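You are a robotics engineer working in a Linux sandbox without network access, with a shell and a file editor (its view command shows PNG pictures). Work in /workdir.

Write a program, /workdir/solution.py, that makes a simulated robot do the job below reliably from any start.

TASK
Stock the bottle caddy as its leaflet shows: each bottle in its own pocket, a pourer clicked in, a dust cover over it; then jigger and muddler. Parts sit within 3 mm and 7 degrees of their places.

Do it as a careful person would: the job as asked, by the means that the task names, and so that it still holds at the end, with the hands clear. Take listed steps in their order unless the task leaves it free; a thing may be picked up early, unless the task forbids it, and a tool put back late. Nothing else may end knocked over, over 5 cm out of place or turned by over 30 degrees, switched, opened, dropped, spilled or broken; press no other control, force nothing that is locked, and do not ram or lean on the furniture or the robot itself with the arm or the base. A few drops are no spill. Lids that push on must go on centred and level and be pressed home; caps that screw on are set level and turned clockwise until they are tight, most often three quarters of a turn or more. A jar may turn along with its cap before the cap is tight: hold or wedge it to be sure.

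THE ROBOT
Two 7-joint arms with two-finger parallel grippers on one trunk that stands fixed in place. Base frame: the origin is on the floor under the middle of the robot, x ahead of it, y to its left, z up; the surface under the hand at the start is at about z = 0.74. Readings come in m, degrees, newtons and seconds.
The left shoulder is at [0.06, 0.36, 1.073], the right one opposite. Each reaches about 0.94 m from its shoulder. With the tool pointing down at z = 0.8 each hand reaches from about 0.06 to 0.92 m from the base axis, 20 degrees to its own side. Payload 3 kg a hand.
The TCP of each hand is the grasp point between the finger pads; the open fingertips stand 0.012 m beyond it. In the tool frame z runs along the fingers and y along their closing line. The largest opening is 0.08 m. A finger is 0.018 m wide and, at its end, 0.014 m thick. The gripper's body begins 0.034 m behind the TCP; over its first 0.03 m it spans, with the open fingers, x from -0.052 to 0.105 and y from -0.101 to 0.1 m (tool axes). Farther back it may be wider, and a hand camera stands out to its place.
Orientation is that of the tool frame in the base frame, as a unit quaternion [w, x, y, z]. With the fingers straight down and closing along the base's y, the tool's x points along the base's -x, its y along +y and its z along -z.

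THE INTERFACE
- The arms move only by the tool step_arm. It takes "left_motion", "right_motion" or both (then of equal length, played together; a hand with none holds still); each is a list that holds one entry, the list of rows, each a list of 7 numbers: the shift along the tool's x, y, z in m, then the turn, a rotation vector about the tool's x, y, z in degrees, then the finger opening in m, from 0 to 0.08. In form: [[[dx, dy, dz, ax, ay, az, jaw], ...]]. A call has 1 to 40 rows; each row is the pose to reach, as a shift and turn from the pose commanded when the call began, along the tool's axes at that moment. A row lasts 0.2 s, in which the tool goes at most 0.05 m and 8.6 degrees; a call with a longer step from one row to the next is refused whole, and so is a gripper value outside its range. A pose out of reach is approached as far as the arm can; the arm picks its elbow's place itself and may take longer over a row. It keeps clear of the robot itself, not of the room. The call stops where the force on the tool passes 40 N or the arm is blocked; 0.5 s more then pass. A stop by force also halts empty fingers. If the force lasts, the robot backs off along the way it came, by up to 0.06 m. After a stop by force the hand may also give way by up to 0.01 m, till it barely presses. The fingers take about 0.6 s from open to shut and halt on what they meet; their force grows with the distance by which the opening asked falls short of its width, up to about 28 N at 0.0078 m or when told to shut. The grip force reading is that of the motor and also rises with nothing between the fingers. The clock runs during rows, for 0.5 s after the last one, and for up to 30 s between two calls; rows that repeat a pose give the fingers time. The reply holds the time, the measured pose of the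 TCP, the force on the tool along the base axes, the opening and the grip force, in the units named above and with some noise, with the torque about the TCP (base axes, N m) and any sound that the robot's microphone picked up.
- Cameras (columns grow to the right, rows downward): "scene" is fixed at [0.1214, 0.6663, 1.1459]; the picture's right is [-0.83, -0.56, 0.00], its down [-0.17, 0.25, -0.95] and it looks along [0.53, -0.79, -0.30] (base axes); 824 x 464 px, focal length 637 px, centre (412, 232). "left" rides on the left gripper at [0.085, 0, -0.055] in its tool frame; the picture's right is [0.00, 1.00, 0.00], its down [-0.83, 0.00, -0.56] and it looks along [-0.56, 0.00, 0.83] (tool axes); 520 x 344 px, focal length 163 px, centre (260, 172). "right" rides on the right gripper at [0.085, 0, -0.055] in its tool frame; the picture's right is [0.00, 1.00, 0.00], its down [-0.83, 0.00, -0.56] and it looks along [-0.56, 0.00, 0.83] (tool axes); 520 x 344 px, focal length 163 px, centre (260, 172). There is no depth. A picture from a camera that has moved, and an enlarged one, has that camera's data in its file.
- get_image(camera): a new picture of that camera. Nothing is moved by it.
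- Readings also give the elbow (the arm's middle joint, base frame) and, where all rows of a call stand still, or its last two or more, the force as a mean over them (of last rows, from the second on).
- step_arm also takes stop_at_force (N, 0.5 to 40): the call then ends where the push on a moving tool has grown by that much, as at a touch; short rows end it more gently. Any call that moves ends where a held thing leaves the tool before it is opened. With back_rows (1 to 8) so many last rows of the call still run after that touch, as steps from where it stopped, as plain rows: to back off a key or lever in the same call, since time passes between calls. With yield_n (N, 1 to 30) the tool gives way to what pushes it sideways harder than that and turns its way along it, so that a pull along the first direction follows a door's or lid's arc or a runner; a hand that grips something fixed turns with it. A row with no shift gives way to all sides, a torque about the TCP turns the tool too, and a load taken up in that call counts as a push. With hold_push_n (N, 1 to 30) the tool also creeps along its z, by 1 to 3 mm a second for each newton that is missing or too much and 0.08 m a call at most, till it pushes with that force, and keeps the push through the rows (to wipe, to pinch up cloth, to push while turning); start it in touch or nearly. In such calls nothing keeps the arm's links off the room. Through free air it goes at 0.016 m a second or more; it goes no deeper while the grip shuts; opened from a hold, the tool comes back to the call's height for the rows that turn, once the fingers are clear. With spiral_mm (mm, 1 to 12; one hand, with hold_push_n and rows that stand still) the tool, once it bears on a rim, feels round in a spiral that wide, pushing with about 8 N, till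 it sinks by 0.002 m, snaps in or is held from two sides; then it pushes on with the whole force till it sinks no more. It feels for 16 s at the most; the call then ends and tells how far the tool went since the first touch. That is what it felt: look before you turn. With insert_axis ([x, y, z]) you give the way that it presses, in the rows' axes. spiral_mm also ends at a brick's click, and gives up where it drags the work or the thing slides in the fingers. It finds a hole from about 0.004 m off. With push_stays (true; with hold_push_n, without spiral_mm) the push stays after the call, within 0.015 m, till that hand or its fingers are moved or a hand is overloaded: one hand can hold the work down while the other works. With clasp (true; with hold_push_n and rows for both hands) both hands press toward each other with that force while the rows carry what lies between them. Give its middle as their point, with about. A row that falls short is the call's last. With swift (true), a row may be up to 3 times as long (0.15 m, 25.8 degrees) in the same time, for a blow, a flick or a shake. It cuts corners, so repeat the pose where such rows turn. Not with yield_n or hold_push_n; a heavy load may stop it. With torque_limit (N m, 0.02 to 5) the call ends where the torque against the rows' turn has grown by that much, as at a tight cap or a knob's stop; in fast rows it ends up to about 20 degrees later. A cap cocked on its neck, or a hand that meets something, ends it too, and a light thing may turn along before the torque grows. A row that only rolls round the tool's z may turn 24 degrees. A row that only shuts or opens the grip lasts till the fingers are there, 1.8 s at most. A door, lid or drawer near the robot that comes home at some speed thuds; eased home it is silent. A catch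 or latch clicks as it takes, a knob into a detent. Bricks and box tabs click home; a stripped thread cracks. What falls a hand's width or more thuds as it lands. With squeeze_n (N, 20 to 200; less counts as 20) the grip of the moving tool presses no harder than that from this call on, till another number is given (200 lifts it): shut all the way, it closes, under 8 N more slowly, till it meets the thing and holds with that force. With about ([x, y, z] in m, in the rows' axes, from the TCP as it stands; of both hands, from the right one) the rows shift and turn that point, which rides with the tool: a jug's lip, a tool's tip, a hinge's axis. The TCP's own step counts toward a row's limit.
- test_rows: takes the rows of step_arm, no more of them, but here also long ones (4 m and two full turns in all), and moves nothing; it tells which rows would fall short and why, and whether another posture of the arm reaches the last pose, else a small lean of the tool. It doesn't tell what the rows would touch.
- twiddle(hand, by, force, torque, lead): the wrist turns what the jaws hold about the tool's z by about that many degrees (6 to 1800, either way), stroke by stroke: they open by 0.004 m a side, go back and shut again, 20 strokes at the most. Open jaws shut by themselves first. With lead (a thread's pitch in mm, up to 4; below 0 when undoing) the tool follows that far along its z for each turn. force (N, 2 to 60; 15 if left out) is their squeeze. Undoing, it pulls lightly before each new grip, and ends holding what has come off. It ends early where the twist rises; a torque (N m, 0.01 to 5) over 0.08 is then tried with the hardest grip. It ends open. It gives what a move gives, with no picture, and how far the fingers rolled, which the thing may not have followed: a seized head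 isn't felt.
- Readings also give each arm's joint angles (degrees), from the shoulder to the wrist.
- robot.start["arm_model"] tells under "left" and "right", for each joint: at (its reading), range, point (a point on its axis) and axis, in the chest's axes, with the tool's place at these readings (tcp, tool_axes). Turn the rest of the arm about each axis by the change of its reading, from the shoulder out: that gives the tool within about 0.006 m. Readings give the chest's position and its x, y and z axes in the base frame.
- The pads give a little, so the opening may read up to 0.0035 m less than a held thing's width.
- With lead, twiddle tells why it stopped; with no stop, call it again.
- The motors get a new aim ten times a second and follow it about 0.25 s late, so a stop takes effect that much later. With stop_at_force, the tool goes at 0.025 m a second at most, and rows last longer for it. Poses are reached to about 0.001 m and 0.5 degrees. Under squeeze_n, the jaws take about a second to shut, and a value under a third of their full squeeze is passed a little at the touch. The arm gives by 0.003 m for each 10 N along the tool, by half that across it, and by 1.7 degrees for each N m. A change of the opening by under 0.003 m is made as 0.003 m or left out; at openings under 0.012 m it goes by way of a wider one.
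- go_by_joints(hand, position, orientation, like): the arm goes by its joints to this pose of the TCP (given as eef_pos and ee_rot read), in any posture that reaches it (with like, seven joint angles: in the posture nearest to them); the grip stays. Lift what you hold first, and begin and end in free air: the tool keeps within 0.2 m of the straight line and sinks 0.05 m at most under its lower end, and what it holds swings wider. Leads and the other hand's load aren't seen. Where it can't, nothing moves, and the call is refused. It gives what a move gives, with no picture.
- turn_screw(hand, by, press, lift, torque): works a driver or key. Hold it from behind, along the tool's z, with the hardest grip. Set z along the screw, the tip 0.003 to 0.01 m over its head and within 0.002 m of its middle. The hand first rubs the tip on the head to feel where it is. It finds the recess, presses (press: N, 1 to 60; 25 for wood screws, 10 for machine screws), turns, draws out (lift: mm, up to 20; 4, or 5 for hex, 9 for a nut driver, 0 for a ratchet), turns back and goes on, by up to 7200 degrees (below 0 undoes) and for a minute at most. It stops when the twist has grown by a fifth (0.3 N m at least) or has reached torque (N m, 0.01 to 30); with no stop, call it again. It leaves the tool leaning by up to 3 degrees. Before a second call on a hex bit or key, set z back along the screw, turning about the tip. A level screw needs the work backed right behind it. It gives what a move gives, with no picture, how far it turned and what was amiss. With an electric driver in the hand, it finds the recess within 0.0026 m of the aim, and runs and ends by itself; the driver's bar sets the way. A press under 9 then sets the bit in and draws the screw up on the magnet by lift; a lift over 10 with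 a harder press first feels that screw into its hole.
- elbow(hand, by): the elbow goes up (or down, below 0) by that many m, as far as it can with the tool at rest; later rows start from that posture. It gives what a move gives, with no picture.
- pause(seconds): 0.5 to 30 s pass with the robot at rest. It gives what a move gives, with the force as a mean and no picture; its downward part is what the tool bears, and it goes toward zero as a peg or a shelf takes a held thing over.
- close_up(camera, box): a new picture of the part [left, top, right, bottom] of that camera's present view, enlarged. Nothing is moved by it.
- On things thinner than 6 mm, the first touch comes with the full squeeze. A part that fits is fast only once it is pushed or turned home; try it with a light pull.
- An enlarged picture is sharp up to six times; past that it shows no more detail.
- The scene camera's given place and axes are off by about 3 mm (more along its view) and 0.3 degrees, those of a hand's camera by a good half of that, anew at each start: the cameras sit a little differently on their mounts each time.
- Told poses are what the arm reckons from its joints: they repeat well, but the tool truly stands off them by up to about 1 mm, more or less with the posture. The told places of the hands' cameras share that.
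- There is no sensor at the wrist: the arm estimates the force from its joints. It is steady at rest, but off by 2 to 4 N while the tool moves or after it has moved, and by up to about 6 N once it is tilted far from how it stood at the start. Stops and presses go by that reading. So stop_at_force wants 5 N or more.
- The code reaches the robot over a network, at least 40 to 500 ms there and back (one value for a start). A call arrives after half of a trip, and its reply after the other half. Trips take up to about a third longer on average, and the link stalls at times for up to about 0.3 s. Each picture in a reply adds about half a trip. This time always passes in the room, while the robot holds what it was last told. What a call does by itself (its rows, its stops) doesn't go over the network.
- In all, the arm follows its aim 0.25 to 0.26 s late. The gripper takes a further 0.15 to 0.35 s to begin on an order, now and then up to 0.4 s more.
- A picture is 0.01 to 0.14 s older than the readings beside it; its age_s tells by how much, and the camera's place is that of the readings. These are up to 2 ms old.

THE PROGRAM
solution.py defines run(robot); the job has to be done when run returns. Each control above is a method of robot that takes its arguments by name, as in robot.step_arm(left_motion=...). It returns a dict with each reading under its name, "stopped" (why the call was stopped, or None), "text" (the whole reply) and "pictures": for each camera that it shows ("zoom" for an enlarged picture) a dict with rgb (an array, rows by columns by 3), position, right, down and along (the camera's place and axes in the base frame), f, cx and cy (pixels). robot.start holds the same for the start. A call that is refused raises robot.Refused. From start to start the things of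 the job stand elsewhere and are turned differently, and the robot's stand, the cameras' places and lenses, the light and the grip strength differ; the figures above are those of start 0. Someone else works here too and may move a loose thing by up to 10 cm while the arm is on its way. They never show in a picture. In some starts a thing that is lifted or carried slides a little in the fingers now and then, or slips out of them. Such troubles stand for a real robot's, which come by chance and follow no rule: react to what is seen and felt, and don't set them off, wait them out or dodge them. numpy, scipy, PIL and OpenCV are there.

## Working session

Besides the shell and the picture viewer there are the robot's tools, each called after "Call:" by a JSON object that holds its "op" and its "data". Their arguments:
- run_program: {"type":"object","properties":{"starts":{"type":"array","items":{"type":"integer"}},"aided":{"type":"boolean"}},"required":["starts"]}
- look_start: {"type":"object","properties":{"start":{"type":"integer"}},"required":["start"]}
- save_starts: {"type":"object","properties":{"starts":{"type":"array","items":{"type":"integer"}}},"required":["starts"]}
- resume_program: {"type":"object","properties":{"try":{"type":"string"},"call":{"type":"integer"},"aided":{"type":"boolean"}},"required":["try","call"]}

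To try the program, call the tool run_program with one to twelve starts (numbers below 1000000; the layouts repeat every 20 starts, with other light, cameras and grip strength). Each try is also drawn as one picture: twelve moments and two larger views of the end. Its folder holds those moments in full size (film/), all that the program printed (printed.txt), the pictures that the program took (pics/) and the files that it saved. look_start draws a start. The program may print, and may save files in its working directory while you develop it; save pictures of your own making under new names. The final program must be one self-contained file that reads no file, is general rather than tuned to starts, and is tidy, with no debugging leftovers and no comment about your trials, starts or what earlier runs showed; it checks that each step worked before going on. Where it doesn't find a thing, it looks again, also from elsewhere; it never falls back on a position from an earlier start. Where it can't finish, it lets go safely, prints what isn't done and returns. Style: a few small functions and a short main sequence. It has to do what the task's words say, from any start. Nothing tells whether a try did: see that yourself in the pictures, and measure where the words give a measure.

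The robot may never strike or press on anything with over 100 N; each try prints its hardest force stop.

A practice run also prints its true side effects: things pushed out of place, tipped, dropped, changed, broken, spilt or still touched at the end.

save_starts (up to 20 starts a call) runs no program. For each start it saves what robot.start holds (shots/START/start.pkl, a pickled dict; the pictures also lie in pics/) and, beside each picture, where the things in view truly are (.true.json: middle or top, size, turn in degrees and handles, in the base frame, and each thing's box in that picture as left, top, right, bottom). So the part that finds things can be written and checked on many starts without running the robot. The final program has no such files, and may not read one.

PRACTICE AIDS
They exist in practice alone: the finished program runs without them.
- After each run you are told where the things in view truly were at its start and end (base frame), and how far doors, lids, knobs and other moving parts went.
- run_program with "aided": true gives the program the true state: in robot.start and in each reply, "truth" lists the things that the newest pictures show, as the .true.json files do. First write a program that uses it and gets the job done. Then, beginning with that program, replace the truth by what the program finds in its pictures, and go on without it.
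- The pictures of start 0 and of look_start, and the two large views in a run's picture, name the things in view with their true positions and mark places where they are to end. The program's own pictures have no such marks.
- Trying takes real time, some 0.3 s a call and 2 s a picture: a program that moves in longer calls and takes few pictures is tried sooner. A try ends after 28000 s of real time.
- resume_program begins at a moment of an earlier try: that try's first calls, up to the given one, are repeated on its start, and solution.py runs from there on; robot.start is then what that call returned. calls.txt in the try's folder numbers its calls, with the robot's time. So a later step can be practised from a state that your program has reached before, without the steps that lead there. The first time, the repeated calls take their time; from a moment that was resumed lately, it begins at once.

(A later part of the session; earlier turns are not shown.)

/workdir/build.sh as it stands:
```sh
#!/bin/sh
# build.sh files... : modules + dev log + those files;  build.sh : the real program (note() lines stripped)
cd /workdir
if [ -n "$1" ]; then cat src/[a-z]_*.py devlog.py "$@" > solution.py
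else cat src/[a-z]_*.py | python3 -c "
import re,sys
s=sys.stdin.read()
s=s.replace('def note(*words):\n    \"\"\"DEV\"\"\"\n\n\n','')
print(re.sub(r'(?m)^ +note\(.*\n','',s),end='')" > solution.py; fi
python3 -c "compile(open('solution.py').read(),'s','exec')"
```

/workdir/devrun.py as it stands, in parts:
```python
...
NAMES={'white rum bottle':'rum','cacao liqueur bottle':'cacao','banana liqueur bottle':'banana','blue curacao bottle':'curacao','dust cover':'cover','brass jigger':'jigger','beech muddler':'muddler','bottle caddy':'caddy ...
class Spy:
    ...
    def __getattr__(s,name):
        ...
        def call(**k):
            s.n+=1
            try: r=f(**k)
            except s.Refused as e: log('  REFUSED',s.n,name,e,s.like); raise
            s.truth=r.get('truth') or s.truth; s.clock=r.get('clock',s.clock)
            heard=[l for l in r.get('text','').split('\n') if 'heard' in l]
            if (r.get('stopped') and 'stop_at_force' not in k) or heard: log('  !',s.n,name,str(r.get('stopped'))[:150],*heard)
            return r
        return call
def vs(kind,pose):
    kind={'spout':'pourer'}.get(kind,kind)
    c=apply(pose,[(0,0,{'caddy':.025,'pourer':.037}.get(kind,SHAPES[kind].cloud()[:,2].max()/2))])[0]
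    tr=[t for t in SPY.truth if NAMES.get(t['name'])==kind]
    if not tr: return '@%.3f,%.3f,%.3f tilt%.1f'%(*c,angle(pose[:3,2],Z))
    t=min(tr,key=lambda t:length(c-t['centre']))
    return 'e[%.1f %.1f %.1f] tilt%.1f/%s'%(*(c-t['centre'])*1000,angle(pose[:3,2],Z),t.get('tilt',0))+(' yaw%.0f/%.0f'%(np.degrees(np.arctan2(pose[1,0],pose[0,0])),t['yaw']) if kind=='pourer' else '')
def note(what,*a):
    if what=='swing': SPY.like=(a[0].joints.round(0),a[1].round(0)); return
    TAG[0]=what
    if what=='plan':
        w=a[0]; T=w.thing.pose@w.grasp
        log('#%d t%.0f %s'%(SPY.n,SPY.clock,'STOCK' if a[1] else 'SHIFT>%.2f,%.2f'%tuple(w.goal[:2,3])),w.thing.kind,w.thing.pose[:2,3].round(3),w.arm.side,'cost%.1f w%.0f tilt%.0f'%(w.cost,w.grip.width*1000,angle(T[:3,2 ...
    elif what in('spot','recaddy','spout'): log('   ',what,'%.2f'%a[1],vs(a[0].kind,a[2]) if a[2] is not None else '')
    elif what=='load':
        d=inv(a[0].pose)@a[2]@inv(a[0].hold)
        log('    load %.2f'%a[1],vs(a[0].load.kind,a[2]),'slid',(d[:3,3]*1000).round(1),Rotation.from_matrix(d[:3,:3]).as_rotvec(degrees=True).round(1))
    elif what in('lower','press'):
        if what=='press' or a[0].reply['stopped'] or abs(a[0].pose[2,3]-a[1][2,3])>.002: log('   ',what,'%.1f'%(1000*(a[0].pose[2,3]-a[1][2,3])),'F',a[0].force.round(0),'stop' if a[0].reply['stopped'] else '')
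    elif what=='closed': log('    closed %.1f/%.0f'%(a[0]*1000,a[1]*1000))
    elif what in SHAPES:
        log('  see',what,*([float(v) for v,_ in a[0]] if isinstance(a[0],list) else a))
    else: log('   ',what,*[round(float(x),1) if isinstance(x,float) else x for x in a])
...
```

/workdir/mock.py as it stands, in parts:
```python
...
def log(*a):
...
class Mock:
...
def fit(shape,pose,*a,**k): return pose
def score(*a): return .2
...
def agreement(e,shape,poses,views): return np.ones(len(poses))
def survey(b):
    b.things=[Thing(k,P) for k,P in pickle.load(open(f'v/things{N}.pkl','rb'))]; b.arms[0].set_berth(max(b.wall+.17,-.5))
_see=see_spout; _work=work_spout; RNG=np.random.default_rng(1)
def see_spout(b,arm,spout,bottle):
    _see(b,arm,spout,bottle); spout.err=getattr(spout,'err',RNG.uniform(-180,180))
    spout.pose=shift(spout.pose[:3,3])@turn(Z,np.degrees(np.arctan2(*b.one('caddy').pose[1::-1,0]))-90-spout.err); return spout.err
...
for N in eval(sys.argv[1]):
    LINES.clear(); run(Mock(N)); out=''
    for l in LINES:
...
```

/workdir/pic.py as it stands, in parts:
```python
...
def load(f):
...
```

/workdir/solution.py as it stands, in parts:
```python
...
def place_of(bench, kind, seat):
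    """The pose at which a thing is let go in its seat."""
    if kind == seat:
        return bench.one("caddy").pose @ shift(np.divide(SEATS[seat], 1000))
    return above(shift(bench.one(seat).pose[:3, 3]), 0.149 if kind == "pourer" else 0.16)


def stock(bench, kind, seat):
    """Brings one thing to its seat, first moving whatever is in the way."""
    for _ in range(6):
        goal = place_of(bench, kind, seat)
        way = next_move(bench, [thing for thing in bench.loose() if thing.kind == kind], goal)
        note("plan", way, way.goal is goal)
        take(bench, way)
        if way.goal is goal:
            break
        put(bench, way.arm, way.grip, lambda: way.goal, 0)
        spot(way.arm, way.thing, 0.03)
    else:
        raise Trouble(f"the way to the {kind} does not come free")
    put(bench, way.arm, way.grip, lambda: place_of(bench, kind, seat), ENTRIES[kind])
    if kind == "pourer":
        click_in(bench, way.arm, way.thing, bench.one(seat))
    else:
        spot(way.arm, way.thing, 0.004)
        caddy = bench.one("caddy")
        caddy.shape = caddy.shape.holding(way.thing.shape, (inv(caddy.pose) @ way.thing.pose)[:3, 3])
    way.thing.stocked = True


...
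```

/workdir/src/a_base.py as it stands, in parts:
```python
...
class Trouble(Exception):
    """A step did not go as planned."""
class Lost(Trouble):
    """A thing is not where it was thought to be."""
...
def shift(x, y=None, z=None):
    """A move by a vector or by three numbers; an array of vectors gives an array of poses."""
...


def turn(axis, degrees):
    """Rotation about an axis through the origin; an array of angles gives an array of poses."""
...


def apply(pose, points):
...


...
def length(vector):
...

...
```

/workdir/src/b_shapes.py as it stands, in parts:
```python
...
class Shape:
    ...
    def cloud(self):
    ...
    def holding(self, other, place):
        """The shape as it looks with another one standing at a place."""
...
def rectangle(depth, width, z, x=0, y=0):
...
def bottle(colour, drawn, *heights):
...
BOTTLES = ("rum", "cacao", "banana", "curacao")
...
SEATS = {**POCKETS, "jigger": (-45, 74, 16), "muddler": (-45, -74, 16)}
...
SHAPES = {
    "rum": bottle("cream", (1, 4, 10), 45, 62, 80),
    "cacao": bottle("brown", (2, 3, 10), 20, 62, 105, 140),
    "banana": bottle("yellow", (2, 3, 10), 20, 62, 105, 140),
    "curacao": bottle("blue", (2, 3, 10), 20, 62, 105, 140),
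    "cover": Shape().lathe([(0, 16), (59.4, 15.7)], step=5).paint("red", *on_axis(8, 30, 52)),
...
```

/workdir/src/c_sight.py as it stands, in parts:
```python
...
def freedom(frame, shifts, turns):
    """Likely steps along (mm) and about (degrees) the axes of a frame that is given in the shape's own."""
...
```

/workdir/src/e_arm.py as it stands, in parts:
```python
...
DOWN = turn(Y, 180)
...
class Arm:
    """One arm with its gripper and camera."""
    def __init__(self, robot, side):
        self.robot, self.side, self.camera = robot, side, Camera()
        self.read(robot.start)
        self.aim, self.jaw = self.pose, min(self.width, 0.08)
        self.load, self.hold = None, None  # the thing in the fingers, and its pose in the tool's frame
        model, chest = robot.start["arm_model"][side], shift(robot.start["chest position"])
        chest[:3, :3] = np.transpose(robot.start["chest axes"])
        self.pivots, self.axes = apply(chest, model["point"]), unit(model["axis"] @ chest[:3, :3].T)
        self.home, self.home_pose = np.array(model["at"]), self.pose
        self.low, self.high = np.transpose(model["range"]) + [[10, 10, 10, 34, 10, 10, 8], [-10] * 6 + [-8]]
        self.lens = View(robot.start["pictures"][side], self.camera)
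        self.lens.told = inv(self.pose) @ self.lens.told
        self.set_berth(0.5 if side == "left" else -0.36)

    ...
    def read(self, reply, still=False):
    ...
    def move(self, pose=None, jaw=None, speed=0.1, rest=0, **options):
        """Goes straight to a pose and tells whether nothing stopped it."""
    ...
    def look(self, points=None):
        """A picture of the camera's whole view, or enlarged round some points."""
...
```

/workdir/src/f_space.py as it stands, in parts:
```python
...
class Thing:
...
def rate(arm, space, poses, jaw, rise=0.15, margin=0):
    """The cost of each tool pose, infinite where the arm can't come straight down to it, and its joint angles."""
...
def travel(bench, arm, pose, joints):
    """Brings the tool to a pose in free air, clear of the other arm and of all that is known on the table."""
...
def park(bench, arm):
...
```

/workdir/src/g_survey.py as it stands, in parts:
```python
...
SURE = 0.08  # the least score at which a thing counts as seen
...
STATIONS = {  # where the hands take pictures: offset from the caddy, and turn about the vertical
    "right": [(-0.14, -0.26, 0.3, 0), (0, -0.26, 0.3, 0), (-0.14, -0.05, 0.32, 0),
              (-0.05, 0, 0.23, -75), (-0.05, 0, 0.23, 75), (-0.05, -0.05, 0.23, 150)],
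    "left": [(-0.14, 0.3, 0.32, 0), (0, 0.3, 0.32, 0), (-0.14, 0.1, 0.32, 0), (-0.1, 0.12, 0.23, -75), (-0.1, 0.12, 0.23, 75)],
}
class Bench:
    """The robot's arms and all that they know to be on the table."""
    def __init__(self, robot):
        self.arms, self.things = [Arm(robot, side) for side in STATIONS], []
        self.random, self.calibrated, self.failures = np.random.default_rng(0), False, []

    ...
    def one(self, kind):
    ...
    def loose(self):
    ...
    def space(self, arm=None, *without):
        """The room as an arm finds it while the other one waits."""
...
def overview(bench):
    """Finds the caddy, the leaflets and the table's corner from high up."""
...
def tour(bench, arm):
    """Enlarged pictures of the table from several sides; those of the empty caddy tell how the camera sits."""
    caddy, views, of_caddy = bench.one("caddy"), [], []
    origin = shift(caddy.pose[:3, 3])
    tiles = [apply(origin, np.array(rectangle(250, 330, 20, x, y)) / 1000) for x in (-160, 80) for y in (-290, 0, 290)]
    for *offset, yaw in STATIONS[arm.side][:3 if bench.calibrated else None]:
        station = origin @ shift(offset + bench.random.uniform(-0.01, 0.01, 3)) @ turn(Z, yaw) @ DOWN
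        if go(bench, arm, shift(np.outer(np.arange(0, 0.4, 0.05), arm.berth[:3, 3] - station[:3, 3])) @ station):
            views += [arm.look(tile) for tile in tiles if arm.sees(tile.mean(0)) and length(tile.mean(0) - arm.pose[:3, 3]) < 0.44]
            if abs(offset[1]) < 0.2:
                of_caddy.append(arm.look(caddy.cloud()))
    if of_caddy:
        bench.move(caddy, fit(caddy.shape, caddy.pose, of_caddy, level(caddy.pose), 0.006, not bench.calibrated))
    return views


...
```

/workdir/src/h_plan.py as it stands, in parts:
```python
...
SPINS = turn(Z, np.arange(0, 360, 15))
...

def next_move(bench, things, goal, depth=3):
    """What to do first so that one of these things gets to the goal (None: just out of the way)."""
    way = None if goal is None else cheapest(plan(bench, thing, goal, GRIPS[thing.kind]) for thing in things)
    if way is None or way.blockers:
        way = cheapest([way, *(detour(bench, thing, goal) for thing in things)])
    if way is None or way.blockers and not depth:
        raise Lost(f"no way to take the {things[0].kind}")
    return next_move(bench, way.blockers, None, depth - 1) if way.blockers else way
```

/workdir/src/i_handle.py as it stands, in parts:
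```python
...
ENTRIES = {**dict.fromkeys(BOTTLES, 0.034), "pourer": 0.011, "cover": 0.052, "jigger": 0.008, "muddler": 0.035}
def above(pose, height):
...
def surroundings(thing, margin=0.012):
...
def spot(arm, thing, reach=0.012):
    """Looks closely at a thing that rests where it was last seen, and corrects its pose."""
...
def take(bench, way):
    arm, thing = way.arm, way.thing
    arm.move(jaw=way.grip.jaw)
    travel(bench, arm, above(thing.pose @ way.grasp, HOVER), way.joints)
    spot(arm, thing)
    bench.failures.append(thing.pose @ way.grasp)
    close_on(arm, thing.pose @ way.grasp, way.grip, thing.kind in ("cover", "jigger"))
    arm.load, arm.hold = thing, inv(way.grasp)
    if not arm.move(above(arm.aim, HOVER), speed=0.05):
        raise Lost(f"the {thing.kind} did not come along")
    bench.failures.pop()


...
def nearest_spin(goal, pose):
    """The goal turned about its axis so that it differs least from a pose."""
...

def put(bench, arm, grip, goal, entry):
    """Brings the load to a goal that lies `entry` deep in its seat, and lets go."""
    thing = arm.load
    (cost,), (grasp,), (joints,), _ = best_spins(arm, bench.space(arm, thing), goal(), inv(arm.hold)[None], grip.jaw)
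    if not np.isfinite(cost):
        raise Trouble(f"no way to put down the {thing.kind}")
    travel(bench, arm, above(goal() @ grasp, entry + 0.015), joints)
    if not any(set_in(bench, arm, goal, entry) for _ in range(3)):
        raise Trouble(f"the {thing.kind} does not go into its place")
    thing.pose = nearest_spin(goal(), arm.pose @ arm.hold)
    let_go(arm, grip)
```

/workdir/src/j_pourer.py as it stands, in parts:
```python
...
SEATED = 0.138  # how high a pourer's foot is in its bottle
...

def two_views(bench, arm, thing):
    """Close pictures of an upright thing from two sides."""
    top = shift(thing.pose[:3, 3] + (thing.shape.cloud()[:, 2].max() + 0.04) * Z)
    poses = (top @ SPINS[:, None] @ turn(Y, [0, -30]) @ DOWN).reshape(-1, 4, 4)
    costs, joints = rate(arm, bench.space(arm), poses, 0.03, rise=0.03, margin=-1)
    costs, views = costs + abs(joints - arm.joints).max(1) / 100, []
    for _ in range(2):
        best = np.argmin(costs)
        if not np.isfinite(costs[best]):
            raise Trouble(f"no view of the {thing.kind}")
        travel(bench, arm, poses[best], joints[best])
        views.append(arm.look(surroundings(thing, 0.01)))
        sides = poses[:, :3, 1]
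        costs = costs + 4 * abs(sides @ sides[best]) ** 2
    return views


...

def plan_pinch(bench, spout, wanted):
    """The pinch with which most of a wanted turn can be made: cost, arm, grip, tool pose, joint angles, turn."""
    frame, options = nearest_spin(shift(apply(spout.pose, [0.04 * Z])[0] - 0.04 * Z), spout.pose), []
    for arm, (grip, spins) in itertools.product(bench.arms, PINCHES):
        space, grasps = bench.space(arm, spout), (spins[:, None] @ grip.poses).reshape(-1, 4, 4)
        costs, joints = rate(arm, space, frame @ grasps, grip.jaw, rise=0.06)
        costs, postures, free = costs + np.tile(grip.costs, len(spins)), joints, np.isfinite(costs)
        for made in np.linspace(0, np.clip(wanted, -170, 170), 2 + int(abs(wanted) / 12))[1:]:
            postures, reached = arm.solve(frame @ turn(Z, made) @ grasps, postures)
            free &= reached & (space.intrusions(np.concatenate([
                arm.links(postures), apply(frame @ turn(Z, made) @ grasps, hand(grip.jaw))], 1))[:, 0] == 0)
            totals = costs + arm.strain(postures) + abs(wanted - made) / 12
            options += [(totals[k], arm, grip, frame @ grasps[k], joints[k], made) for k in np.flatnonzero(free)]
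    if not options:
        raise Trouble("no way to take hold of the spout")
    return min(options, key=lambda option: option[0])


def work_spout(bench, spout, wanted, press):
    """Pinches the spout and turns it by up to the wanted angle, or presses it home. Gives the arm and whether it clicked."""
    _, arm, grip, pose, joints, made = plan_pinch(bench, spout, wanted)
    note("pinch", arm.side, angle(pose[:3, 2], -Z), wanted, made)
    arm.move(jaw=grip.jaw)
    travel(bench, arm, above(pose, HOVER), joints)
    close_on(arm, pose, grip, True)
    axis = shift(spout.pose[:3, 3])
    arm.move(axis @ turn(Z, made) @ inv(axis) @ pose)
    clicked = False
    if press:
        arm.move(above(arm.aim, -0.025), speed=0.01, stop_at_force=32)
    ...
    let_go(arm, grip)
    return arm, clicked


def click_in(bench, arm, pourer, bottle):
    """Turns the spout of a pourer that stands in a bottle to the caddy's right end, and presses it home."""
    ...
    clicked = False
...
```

Call:
{"op": "run_program", "data": {"starts": [10], "aided": true}}

```text
start 10: the program ran to its end; ended at 608 s after 351 calls; force stops 0; side effects: none; picture: runs/020_start10/film.png
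truly, at the start (base frame, m): bottle caddy middle [0.692, -0.16, 0.765], turned -90.0 degrees; white rum bottle middle [0.567, 0.042, 0.82], turned 46.0 degrees; dust cover middle [0.479, -0.283, 0.77], turned 92.0 degrees; cacao liqueur bottle middle [0.71, 0.053, 0.82], turned 70.0 degrees; dust cover middle [0.529, -0.459, 0.77], turned 116.0 degrees; banana liqueur bottle middle [0.566, -0.187, 0.82], turned -20.0 degrees; dust cover middle [0.539, -0.088, 0.77], turned 72.0 degrees; blue curacao bottle middle [0.695, 0.168, 0.82], turned 77.0 degrees; dust cover middle [0.652, -0.53, 0.77], turned 151.0 degrees; brass jigger middle [0.572, 0.131, 0.777], turned -68.0 degrees; beech muddler middle [0.744, -0.407, 0.817], turned -78.0 degrees; pourer middle [0.473, -0.522, 0.752], turned 94.0 degrees; pourer middle [0.541, -0.35, 0.752], turned -58.0 degrees; pourer middle [0.738, -0.498, 0.752], turned 143.0 degrees; pourer middle [0.58, -0.277, 0.752], turned 1.0 degrees; cream charger middle [0.64, 0.28, 0.782], turned -90.0 degrees
truly, at the end (base frame, m): bottle caddy middle [0.692, -0.16, 0.765], turned -90.0 degrees; white rum bottle middle [0.731, -0.049, 0.836], turned 46.0 degrees; dust cover middle [0.478, -0.281, 0.77], turned 92.0 degrees; cacao liqueur bottle middle [0.731, -0.123, 0.836], turned 84.0 degrees; dust cover middle [0.529, -0.459, 0.77], turned 116.0 degrees; banana liqueur bottle middle [0.73, -0.197, 0.836], turned 39.0 degrees; dust cover middle [0.539, -0.088, 0.77], turned 72.0 degrees; blue curacao bottle middle [0.73, -0.271, 0.836], turned 92.0 degrees; dust cover middle [0.652, -0.53, 0.77], turned 151.0 degrees; brass jigger middle [0.572, 0.131, 0.777], turned -68.0 degrees; beech muddler middle [0.744, -0.407, 0.817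], turned -78.0 degrees; pourer middle [0.762, 0.132, 0.753], turned 179.0 degrees; pourer middle [0.731, -0.049, 0.931], turned -90.0 degrees; pourer middle [0.738, -0.498, 0.752], turned 143.0 degrees; pourer middle [0.731, -0.123, 0.931], turned -90.0 degrees; cream charger middle [0.68, 0.28, 0.782], turned -90.0 degrees
```

```bash
cd /workdir && grep -v "^  see" $(ls -d runs/*_start10 | tail -1)/log.txt | tail -n +25
```

```text
#172 t275 STOCK pourer [ 0.561 -0.382] right cost3.7 w25 tilt30
    spot 0.18 e[-0.1 0.5 0.5] tilt90.0/90 yaw123/-58
    closed 23.7/25
    load 0.22 e[-0.5 0.3 0.2] tilt0.2/0 yaw-15/165 slid [ 0.1 -0.1 -0.3] [-0.1  0.1  0.1]
    recaddy 0.27 e[0.2 -0.7 0.0] tilt0.0/0
    spout 0.25 e[-0.2 0.6 -0.1] tilt0.0/0 yaw175/174
    wanted 95.4
    pinch right 0.0 95.4 95.4
    closed 7.8/8
    spout 0.28 e[-0.5 0.5 -0.6] tilt0.0/0 yaw-90/-90
    wanted 0.3
    pinch right 0.0 0.3 0.3
    closed 7.8/8
  ! 237 step_arm stopped in row 13 (right hand): the force on the tool changed by as much as was asked; the commanded pose now lies on the row's line, as far along as  heard: snap
    press -4.1 F [-3. -0.  3.] stop
    spout 0.28 e[0.0 0.6 -0.4] tilt0.0/0 yaw-90/-90
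    wanted 0.1
#248 t409 STOCK pourer [ 0.618 -0.276] left cost3.8 w25 tilt30
    spot 0.16 e[0.7 0.3 0.5] tilt90.0/90 yaw-179/1
    closed 23.7/25
    load 0.16 e[0.5 -0.3 -0.2] tilt3.3/0 yaw-0/-180 slid [-0.5 -0.1  0.3] [-0.2  3.1  0.5]
    recaddy 0.30 e[0.3 0.2 -0.0] tilt0.0/0
    spout 0.16 e[0.8 -0.2 -0.8] tilt0.0/0 yaw-172/-173
    wanted 82.0
    pinch right 0.0 82.0 82.0
    closed 7.6/8
    spout 0.22 e[-0.1 -0.3 -0.1] tilt0.0/0 yaw-91/-91
    wanted 1.1
    pinch right 0.0 1.1 1.1
    closed 7.8/8
  ! 315 step_arm stopped in row 13 (right hand): the force on the tool changed by as much as was asked; the commanded pose now lies on the row's line, as far along as  heard: snap
    press -4.6 F [-3.  2.  4.] stop
    spout 0.22 e[-0.1 -0.1 -0.2] tilt0.0/0 yaw-91/-90
    wanted 1.1
#326 t555 SHIFT>0.71,0.09 pourer [ 0.471 -0.486] right cost12.9 w37 tilt7
    spot 0.18 e[0.5 0.1 0.5] tilt90.0/90 yaw-86/94
    closed 36.1/37
    load 0.14 e[-0.9 -0.1 -0.1] tilt91.2/90 yaw-5/180 slid [ 0.2  0.1 -0.2] [ 0.  -2.4 -0.5]
    spot 0.01 e[-50.7 -28.9 -0.5] tilt90.0/90 yaw8/179
EXC File "solution.py", line 1212, in run stock(bench, kind, seat) File "solution.py", line 1195, in stock spot(way.arm, way.thing, 0.03) File "solution.py", line 982, in spot raise Lost(f"the {thing.kind} is not where it was") <run_path>.Lost: the pourer is not where it was
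END calls 351 clock 607.6 real 430
```

```bash
cd /workdir && cat > src/z_main.py <<'EOF'

# ---------------------------------------------------------------- the job

STEPS = [*((kind, kind) for kind in BOTTLES), *((kind, bottle) for kind in ("pourer", "cover") for bottle in BOTTLES),
         ("jigger", "jigger"), ("muddler", "muddler")]


def place_of(bench, kind, seat):
    """The pose at which a thing is let go in its seat."""
    if kind == seat:
        return bench.one("caddy").pose @ shift(np.divide(SEATS[seat], 1000))
    return above(shift(bench.one(seat).pose[:3, 3]), 0.149 if kind == "pourer" else 0.16)


def bring(bench, kind, seat):
    """Brings a thing of a kind to its seat, first moving whatever is in the way, and gives the arm that did it."""
    for _ in range(6):
        goal = place_of(bench, kind, seat)
        way = next_move(bench, kind, goal)
        note("plan", way, way.goal is goal)
        take(bench, way)
        if way.goal is goal:
            put(bench, way.arm, lambda: place_of(bench, kind, seat), ENTRIES[kind])
            bench.things.remove(way.thing)
            return way.arm
        set_down(bench, way.arm, way.goal)
    raise Trouble(f"the way to the {kind} does not come free")


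def confirm(bench, arm, kind, seat):
    """Checks by eye that a thing sits in its seat, and counts it as stocked."""
    goal, caddy = place_of(bench, kind, seat), bench.one("caddy")
    thing = Thing(kind, goal)
    views = [arm.look(surroundings(thing))] if arm else two_views(bench, thing)
    thing.pose = fit(thing.shape, goal, views, freedom(np.eye(4), (2, 2, 1), (0.5, 0.5, 0)))
    note("spot", thing, score(thing.shape, thing.pose, views), thing.pose)
    if score(thing.shape, thing.pose, views) < SURE or length(thing.cloud() - apply(goal, thing.shape.cloud())).max() > 0.004:
        return False
    thing.pose, thing.stocked = shift(*thing.pose[:2, 3], goal[2, 3]), True
    bench.things.append(thing)
    caddy.shape = caddy.shape.holding(thing.shape, (inv(caddy.pose) @ thing.pose)[:3, 3])
    return True


def stock(bench, kind, seat):
    """Does one step of the job; after any trouble it looks at everything anew and tries again."""
    for attempt in range(7):
        try:
            if attempt:
                empty_hands(bench)
                overview(bench)
                if finish(bench, None, kind, seat):
                    return survey(bench)
                survey(bench)
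            if finish(bench, bring(bench, kind, seat), kind, seat):
                return
        except (Trouble, bench.robot.Refused) as trouble:
            note("trouble", trouble)
    raise Trouble(f"gave up on the {kind}")


def finish(bench, arm, kind, seat):
    return click_in(bench, bench.one(seat)) if kind == "pourer" else confirm(bench, arm, kind, seat)


def run(robot):
    bench = Bench(robot)
    survey(bench)
    for kind, seat in STEPS:
        stock(bench, kind, seat)
    for arm in bench.arms:
        park(bench, arm)
EOF
python3 - <<'EOF'
p='/workdir/src/h_plan.py'; s=open(p).read()
s=s.replace('''def next_move(bench, things, goal, depth=3):
    """What to do first so that one of these things gets to the goal (None: just out of the way)."""
''','''def next_move(bench, kind, goal):
    things = [thing for thing in bench.loose() if thing.kind == kind]
    if not things:
        raise Lost(f"no {kind} is to be seen")
    return first_move(bench, things, goal, 3)


def first_move(bench, things, goal, depth):
    """What to do first so that one of these things gets to the goal (None: just out of the way)."""
''').replace("return next_move(bench, way.blockers","return first_move(bench, way.blockers")
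open(p,'w').write(s)
p='/workdir/src/g_survey.py'; s=open(p).read()
s=s.replace("self.arms, self.things = [Arm(robot, side) for side in STATIONS], []","self.robot, self.arms, self.things = robot, [Arm(robot, side) for side in STATIONS], []")
s=s.replace("rectangle(250, 330, 20, x, y)) / 1000) for x in (-160, 80)","rectangle(270, 330, 20, x, y)) / 1000) for x in (-155, 100)")
open(p,'w').write(s)
p='/workdir/src/e_arm.py'; s=open(p).read()
s=s.replace('''        self.load, self.hold = None, None  # the thing in the fingers, and its pose in the tool's frame
''','''        self.load = self.hold = self.grip = None  # the thing in the fingers, its pose in the tool's frame, how it is held
''')
open(p,'w').write(s)
p='/workdir/src/i_handle.py'; s=open(p).read()
s=s.replace("arm.load, arm.hold = thing, inv(way.grasp)","arm.load, arm.hold, arm.grip, thing.origin = thing, inv(way.grasp), way.grip, thing.pose")
s=s.replace("def put(bench, arm, grip, goal, entry):","def put(bench, arm, goal, entry):").replace("    thing = arm.load\n    (cost,)","    thing, grip = arm.load, arm.grip\n    (cost,)")
s+='''

def set_down(bench, arm, pose):
    """Puts the load on the table, and sees where it comes to rest."""
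    thing = arm.load
    put(bench, arm, lambda: pose, 0)
    spot(arm, thing, 0.06 if thing.kind == "pourer" else 0.012)


def empty_hands(bench):
    """Puts whatever is still held back where it was taken from."""
    for arm in bench.arms:
        arm.move(rest=2)
        if arm.load and arm.width > arm.grip.width - 0.006:
            put(bench, arm, lambda: arm.load.origin, 0)
        arm.load = None
'''
open(p,'w').write(s)
p='/workdir/src/j_pourer.py'; s=open(p).read()
old=s[s.index('def two_views'):s.index('def plan_pinch')]
new='''def two_views(bench, thing):
    """Close pictures from two sides of a place where a thing may stand, taken by the arm that gets there best."""
    top = shift(thing.pose[:3, 3] + (thing.shape.cloud()[:, 2].max() + 0.04) * Z)
    poses = (top @ SPINS[:, None] @ turn(Y, [0, -30]) @ DOWN).reshape(-1, 4, 4)
    alike, pairs = 4 * (poses[:, :3, 1] @ poses[:, :3, 1].T) ** 2, []
    for arm in bench.arms:
        costs, joints = rate(arm, bench.space(arm), poses, arm.width, rise=0.03, margin=-1)
        costs = alike + np.add.outer(costs + abs(joints - arm.joints).max(1) / 100, costs) + abs(joints[:, None] - joints).max(2) / 100
        pair = list(np.unravel_index(np.argmin(costs), costs.shape))
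        pairs.append((costs.min(), arm, poses[pair], joints[pair]))
    cost, arm, poses, joints = min(pairs, key=lambda pair: pair[0])
    if not np.isfinite(cost):
        raise Trouble(f"no view of the {thing.kind}")
    views = []
    for pose, posture in zip(poses, joints):
        travel(bench, arm, pose, posture)
        views.append(arm.look(surroundings(thing, 0.01)))
    return views


def see_spout(bench, spout, bottle):
    """Measures a pourer that stands in a bottle; gives the turn that its spout lacks, or None if there is none."""
    views = two_views(bench, spout)
    seat = shift(bottle.pose[:3, 3] + SEATED * Z)
    fits = [fit(spout.shape, seat @ spin, views, freedom(np.eye(4), (1, 1, 2), (0, 0, 15)), 0.002) for spin in SPINS[::2]]
    value, spout.pose = max(((score(spout.shape, pose, views), pose) for pose in fits), key=lambda match: match[0])
    note("spout", spout, value, spout.pose)
    if value > SURE:
        bottle.pose = shift(*spout.pose[:2, 3], bottle.pose[2, 3])
        bend = (inv(bench.one("caddy").pose) @ spout.pose)[:2, 0]
        return np.degrees(np.arctan2(-bend[0], -bend[1]))


'''
s=s.replace(old,new)
s=s.replace(" Gives the arm and whether it clicked."," Tells whether it clicked.").replace("return arm, clicked","return clicked")
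s=s.replace("frame, options = nearest_spin(shift(apply(spout.pose, [0.04 * Z])[0] - 0.04 * Z), spout.pose), []","frame, options = spout.pose, []")
old=s[s.index('def click_in'):]
new='''def click_in(bench, bottle):
    """Turns the spout of the pourer in a bottle to the caddy's right end and presses it home; tells whether there was one."""
    spout, clicked = Thing("spout", shift(bottle.pose[:3, 3] + SEATED * Z)), False
    spout.stocked = True
    bench.things = [thing for thing in bench.things if length(thing.pose[:3, 3] - spout.pose[:3, 3]) > 0.01] + [spout]
    for _ in range(9):
        wanted = see_spout(bench, spout, bottle)
        if wanted is None:
            bench.things.remove(spout)
            return False
        if clicked:
            return True
        clicked = work_spout(bench, spout, wanted, abs(wanted) < 4)
    raise Trouble("the pourer does not click in")
'''
s=s.replace(old,new)
open(p,'w').write(s)
p='/workdir/mock.py'; s=open(p).read()
s=s.replace("def see_spout(b,arm,spout,bottle):\n    _see(b,arm,spout,bottle)","def see_spout(b,spout,bottle):\n    _see(b,spout,bottle)").replace("def survey(b):","def overview(b): raise KeyboardInterrupt\ndef survey(b):").replace("run(Mock(N)); out=''","out=''\n    try: run(Mock(N))\n    except KeyboardInterrupt: pass")
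open(p,'w').write(s)
p='/workdir/devrun.py'; s=open(p).read()
s=s.replace("str(r.get('stopped'))[:150],*heard)","str(r.get('stopped') or '')[:150 if 'stop_at_force' not in k else 0],*heard)\n            if r.get('truth'): s.watch(r['truth'])")
s=s.replace("def vs(kind","""    def watch(s,truth):
        # log things that show up where none of that name was before (and are not near a hand)
        for t in truth:
            if t['name']=='cream charger': continue
            c=np.array(t['centre']); old=s.known.setdefault(t['name'],[])
            d=min([length(c-o) for o in old],default=9)
            if d>.0015:
                held=any(a.load and NAMES.get(t['name'])==a.load.kind and length(a.pose[:3,3]-c)<.1 for a in BENCH[0].arms)
                if not held:
                    if len(old)>=(4 if t['name'] in('pourer','dust cover') else 1) and not(d>.01 and c[2]>.79 and not t.get('tilt') and length((c-BENCH[0].one('caddy').pose[:3,3])[:2])<.13): log('  MOVED',s.n,t['name'],c,'by %.0f'%(d*1000),'tilt',t.get('tilt',0))
                    old.append(c)
BENCH=[None]; _init=Bench.__init__
def _binit(b,r): BENCH[0]=b; _init(b,r)
Bench.__init__=_binit
def vs(kind""").replace("s.n=0;","s.n=0; s.known={};")
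s=s.replace("    elif what in SHAPES:","    elif what=='trouble': log('trouble',SPY.n,repr(a[0])[:200])\n    elif what in SHAPES:")
open(p,'w').write(s)
EOF
./build.sh devrun.py; (python3 mock.py "[0,2,4,9,11,12,13,14,15,16]" > o1.txt 2>&1 &); timeout 560 python3 mock.py "[10,3,5,17,18,19,1,6,7,8]" > o2.txt 2>&1; cat o1.txt o2.txt
```

```text
0  ruL0 caL0 baR0 cuR0 (covw32)L3 poR4,r0,r0 (pouw8)R11 poR2,r15,r0 (pouw37)R11 poR2,r0,r0 (pouw37)R12 poR2,r0,r0 coL0 coR0 coR0 coR1 jiR0 muR0 END calls 618 clock 0.0 real 59
2  ruL0 caR0 baR0 cuR0 poR4,r0,r0 poR4,r0,r0 (pouw25)R10 poL2,r0,r0 (pouw8)R13 poR2,r0,r0 coL0 coR0 coR0 coR2 jiR0 muR0 END calls 569 clock 0.0 real 34
4  ruR0 caL0 baL0 cuL0 poR2,r30,r0 poR6,r0,r0 (pouw25)R9 poR2,r0,r0 (pouw25)L11 poR2,r0,r0 coR0 coL0 coR0 coR1 jiR0 muR0 END calls 584 clock 0.0 real 35
9  ruR0 caR0 baR0 cuR0 poR4,r15,r0 (pouw8)R9 poR2,r0,r0 poR4,r0,r0 (mudw22)R3 (pouw25)R8 poR2,r0 coR0 coR0 coR0 coR0 jiL0 muR0 END calls 569 clock 0.0 real 42
11  ruR0 caR0 baR0 cuR0 (jigw42)R3 poL2,r0,r0 (pouw25)R10 poR2,r0,r0 (pouw37)R11 trouble 283 Trouble('no free way for the right arm')
12  ruL0 caR0 baL0 cuR0 poR4,r0,r0 (pouw8)R10 poR2,r0,r0 (pouw17)R12 poR2,r0,r0 (mudw22)R3 (pouw8)R9 poR2,r0,r0 coL0 coR0 coR1 trouble 554 Lost('no way to take the cover')
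13  ruL0 caR0 baL1 cuR0 poR3,l0,l0 poR3,r0,r0 poR5,r0,r0 (covw32)R3 poR3 trouble 351 Trouble('no free way for the right arm')
14  ruR0 caL0 baR0 trouble 54 Trouble('no free way for the right arm')
15  ruL0 caR0 baR0 cuR0 poL5 trouble 100 Trouble('no free way for the left arm')
16  ruL0 caR0 baR0 cuL1 (covw32)L3 poL3,r0,r0 (pouw37)R10 poL2,r0,r0 (pouw37)L10 trouble 297 Trouble('no free way for the left arm')
10  ruR0 caR0 SHORT right [0.712 0.054 1.138] [ 32.  60.  -0.  40.   0. 105. -13.] baR0 cuR0 poR3,r0,r0 poL3,r0,r0 (pouw8)R11 poR2,r0,r0 (pouw8)R13 poR2,r0,r0 coR0 coR0 coR1 coR1 jiR0 muR0 END calls 590 clock 0.0 real 36
3  ruR0 caR0 baR0 cuR0 poR5,r0,r0 (pouw37)R10 poR2,r0,r0 (pouw8)R11 poR2,r0,r0 (pouw37)R12 poR2,r0,r0 coL0 coR0 coR0 coR1 jiR0 muR0 END calls 594 clock 0.0 real 46
5  ruR0 caR0 baL0 cuR0 poR6,l15,r0 (covw32)L3 poR2,r0,r0 (pouw8)R11 poL2,r0,r0 (covw32)R5 (mudw22)R3 (pouw37)R13 poR2,r0,r0 coR0 coL0 coR1 coR2 jiR0 muL0 END calls 659 clock 0.0 real 50
17  ruL0 caR0 baR0 cuR0 poL2,l15,r0 (pouw25)R9 poR2,r15,r0 (pouw17)R10 poR2,r0,r0 (pouw37)R12 poR2,r0 coL0 coR1 coR3 coR1 jiL0 muR0 END calls 589 clock 0.0 real 43
18  ruL0 caR0 baR0 cuR1 poL4,r15,r15 (pouw37)R11 poR2,r0,r0 (mudw22)R3 poR6,r0,r0 (covw32)R5 (pouw25)R9 poR3,r0,r0 coR1 coR1 coR1 coR2 jiR0 muR0 END calls 636 clock 0.0 real 54
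19  ruL0 caR0 baR0 cuR0 (pouw37)R10 poL2,r0,r0 (pouw37)R12 poL2,r0,r0 trouble 303 Lost('no way to take the pourer')
1  ruL1 caR0 baR0 cuR0 poR4,l30 SHORT left [ 0.831 -0.049  0.99 ] [ 14.  66.  27.  40.  -4.  56. -44.] SHORT left [ 0.831 -0.049  1.2  ] [ 12.  46.  28.  40.  -3.  76. -40.],r45,r45 poR5,r45,r30,r30 trouble 304 Lost('no way to take the pourer')
6  ruR0 caR0 baR0 cuR0 (pouw25)R11 poL2,r0,r0 (covw32)R4 (pouw25)R10 trouble 216 Trouble('no free way for the right arm')
```

Call:
{"op": "run_program", "data": {"starts": [10,2,9], "aided": true}}

```text
start 10: the program ran to its end; ended at 1719 s after 913 calls; force stops 0; side effects: none; picture: runs/021_start10/film.png
truly, at the start (base frame, m): bottle caddy middle [0.692, -0.16, 0.765], turned -90.0 degrees; white rum bottle middle [0.567, 0.042, 0.82], turned 46.0 degrees; dust cover middle [0.479, -0.283, 0.77], turned 92.0 degrees; cacao liqueur bottle middle [0.71, 0.053, 0.82], turned 70.0 degrees; dust cover middle [0.529, -0.459, 0.77], turned 116.0 degrees; banana liqueur bottle middle [0.566, -0.187, 0.82], turned -20.0 degrees; dust cover middle [0.539, -0.088, 0.77], turned 72.0 degrees; blue curacao bottle middle [0.695, 0.168, 0.82], turned 77.0 degrees; dust cover middle [0.652, -0.53, 0.77], turned 151.0 degrees; brass jigger middle [0.572, 0.131, 0.777], turned -68.0 degrees; beech muddler middle [0.744, -0.407, 0.817], turned -78.0 degrees; pourer middle [0.473, -0.522, 0.752], turned 94.0 degrees; pourer middle [0.541, -0.35, 0.752], turned -58.0 degrees; pourer middle [0.738, -0.498, 0.752], turned 143.0 degrees; pourer middle [0.58, -0.277, 0.752], turned 1.0 degrees; cream charger middle [0.64, 0.28, 0.782], turned -90.0 degrees
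truly, at the end (base frame, m): bottle caddy middle [0.692, -0.16, 0.765], turned -90.0 degrees; white rum bottle middle [0.731, -0.049, 0.836], turned 47.0 degrees; dust cover middle [0.478, -0.282, 0.77], turned 92.0 degrees; cacao liqueur bottle middle [0.73, -0.124, 0.836], turned 84.0 degrees; dust cover middle [0.529, -0.459, 0.77], turned 116.0 degrees; banana liqueur bottle middle [0.731, -0.197, 0.836], turned 39.0 degrees; dust cover middle [0.539, -0.088, 0.77], turned 72.0 degrees; blue curacao bottle middle [0.73, -0.271, 0.836], turned 92.0 degrees; dust cover middle [0.652, -0.53, 0.77], turned 151.0 degrees; brass jigger middle [0.572, 0.131, 0.777], turned -68.0 degrees; beech muddler middle [0.744, -0.407, 0.817], turned -78.0 degrees; pourer middle [0.731, -0.197, 0.931], turned -90.0 degrees; pourer middle [0.731, -0.049, 0.931], turned -90.0 degrees; pourer middle [0.738, -0.498, 0.752], turned 143.0 degrees; pourer middle [0.73, -0.124, 0.931], turned -90.0 degrees; pourer drying block middle [0.685, -0.42, 0.76], turned -78.0 degrees

start 2: the program ran to its end; ended at 1535 s after 976 calls; force stops 0; side effects: none; picture: runs/021_start2/film.png
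truly, at the start (base frame, m): bottle caddy middle [0.648, -0.097, 0.765], turned -87.0 degrees; white rum bottle middle [0.624, 0.192, 0.82], turned 2.0 degrees; dust cover middle [0.514, -0.084, 0.77], turned -98.0 degrees; cacao liqueur bottle middle [0.505, 0.01, 0.82], turned -61.0 degrees; dust cover middle [0.459, -0.181, 0.77], turned -27.0 degrees; banana liqueur bottle middle [0.47, 0.085, 0.82], turned 82.0 degrees; dust cover middle [0.82, -0.348, 0.77], turned 116.0 degrees; blue curacao bottle middle [0.698, 0.125, 0.82], turned 106.0 degrees; dust cover middle [0.503, -0.258, 0.77], turned -74.0 degrees; brass jigger middle [0.495, 0.212, 0.777], turned -135.0 degrees; beech muddler middle [0.695, -0.365, 0.817], turned -90.0 degrees; pourer middle [0.421, -0.436, 0.752], turned -12.0 degrees; pourer middle [0.429, -0.381, 0.752], turned -64.0 degrees; pourer middle [0.541, -0.328, 0.753], turned -154.0 degrees; pourer middle [0.637, -0.467, 0.752], turned 98.0 degrees; pourer drying block middle [0.635, -0.365, 0.76], turned -90.0 degrees
truly, at the end (base frame, m): bottle caddy middle [0.648, -0.097, 0.765], turned -87.0 degrees; white rum bottle middle [0.68, 0.016, 0.836], turned 5.0 degrees; dust cover middle [0.68, 0.015, 0.946], turned -68.0 degrees; cacao liqueur bottle middle [0.684, -0.058, 0.836], turned -58.0 degrees; dust cover middle [0.688, -0.132, 0.946], turned 136.0 degrees; banana liqueur bottle middle [0.688, -0.133, 0.836], turned 145.0 degrees; dust cover middle [0.692, -0.206, 0.946], turned 71.0 degrees; blue curacao bottle middle [0.692, -0.206, 0.836], turned 125.0 degrees; dust cover middle [0.684, -0.058, 0.946], turned -29.0 degrees; brass jigger middle [0.599, -0.026, 0.793], turned -141.0 degrees; beech muddler middle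 [0.606, -0.174, 0.824], turned -87.0 degrees; pourer middle [0.688, -0.133, 0.931], turned -86.0 degrees; pourer middle [0.68, 0.016, 0.931], turned -88.0 degrees; pourer middle [0.692, -0.206, 0.931], turned -87.0 degrees; pourer middle [0.684, -0.058, 0.931], turned -88.0 degrees; charger sleeve middle [0.5, 0.42, 0.77], turned -90.0 degrees

start 9: the program ran to its end; ended at 1332 s after 850 calls; force stops 0; side effects: none; picture: runs/021_start9/film.png
truly, at the start (base frame, m): bottle caddy middle [0.641, -0.209, 0.765], turned -88.0 degrees; white rum bottle middle [0.529, 0.119, 0.82], turned -129.0 degrees; dust cover middle [0.506, -0.522, 0.77], turned -114.0 degrees; cacao liqueur bottle middle [0.631, 0.142, 0.82], turned 89.0 degrees; dust cover middle [0.516, -0.258, 0.77], turned -7.0 degrees; banana liqueur bottle middle [0.712, 0.148, 0.82], turned 85.0 degrees; dust cover middle [0.565, -0.569, 0.77], turned -162.0 degrees; blue curacao bottle middle [0.634, 0.04, 0.82], turned 10.0 degrees; dust cover middle [0.516, -0.194, 0.77], turned 161.0 degrees; brass jigger middle [0.436, -0.283, 0.777], turned -60.0 degrees; beech muddler middle [0.695, -0.465, 0.817], turned -90.0 degrees; pourer middle [0.48, -0.383, 0.752], turned 54.0 degrees; pourer middle [0.531, -0.396, 0.752], turned 95.0 degrees; pourer middle [0.42, -0.411, 0.752], turned 65.0 degrees; pourer middle [0.715, -0.572, 0.752], turned 121.0 degrees; pourer drying block middle [0.635, -0.465, 0.76], turned -90.0 degrees
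truly, at the end (base frame, m): bottle caddy middle [0.641, -0.209, 0.765], turned -88.0 degrees; white rum bottle middle [0.677, -0.097, 0.836], turned -128.0 degrees; dust cover middle [0.677, -0.098, 0.946], turned -84.0 degrees; cacao liqueur bottle middle [0.679, -0.171, 0.836], turned 106.0 degrees; dust cover middle [0.682, -0.319, 0.946], turned -160.0 degrees; banana liqueur bottle middle [0.681, -0.245, 0.836], turned 166.0 degrees; dust cover middle [0.681, -0.245, 0.946], turned -27.0 degrees; blue curacao bottle middle [0.682, -0.319, 0.836], turned 72.0 degrees; dust cover middle [0.679, -0.171, 0.946], turned -169.0 degrees; brass jigger middle [0.595, -0.136, 0.793], turned -59.0 degrees; beech muddler middle [0.598, -0.284, 0.824], turned -89.0 degrees; pourer middle [0.679, -0.171, 0.931], turned -89.0 degrees; pourer middle [0.681, -0.245, 0.931], turned -90.0 degrees; pourer middle [0.677, -0.097, 0.931], turned -88.0 degrees; pourer middle [0.682, -0.319, 0.931], turned -89.0 degrees; red nozzle middle [0.49, 0.46, 0.751], turned -90.0 degrees
```

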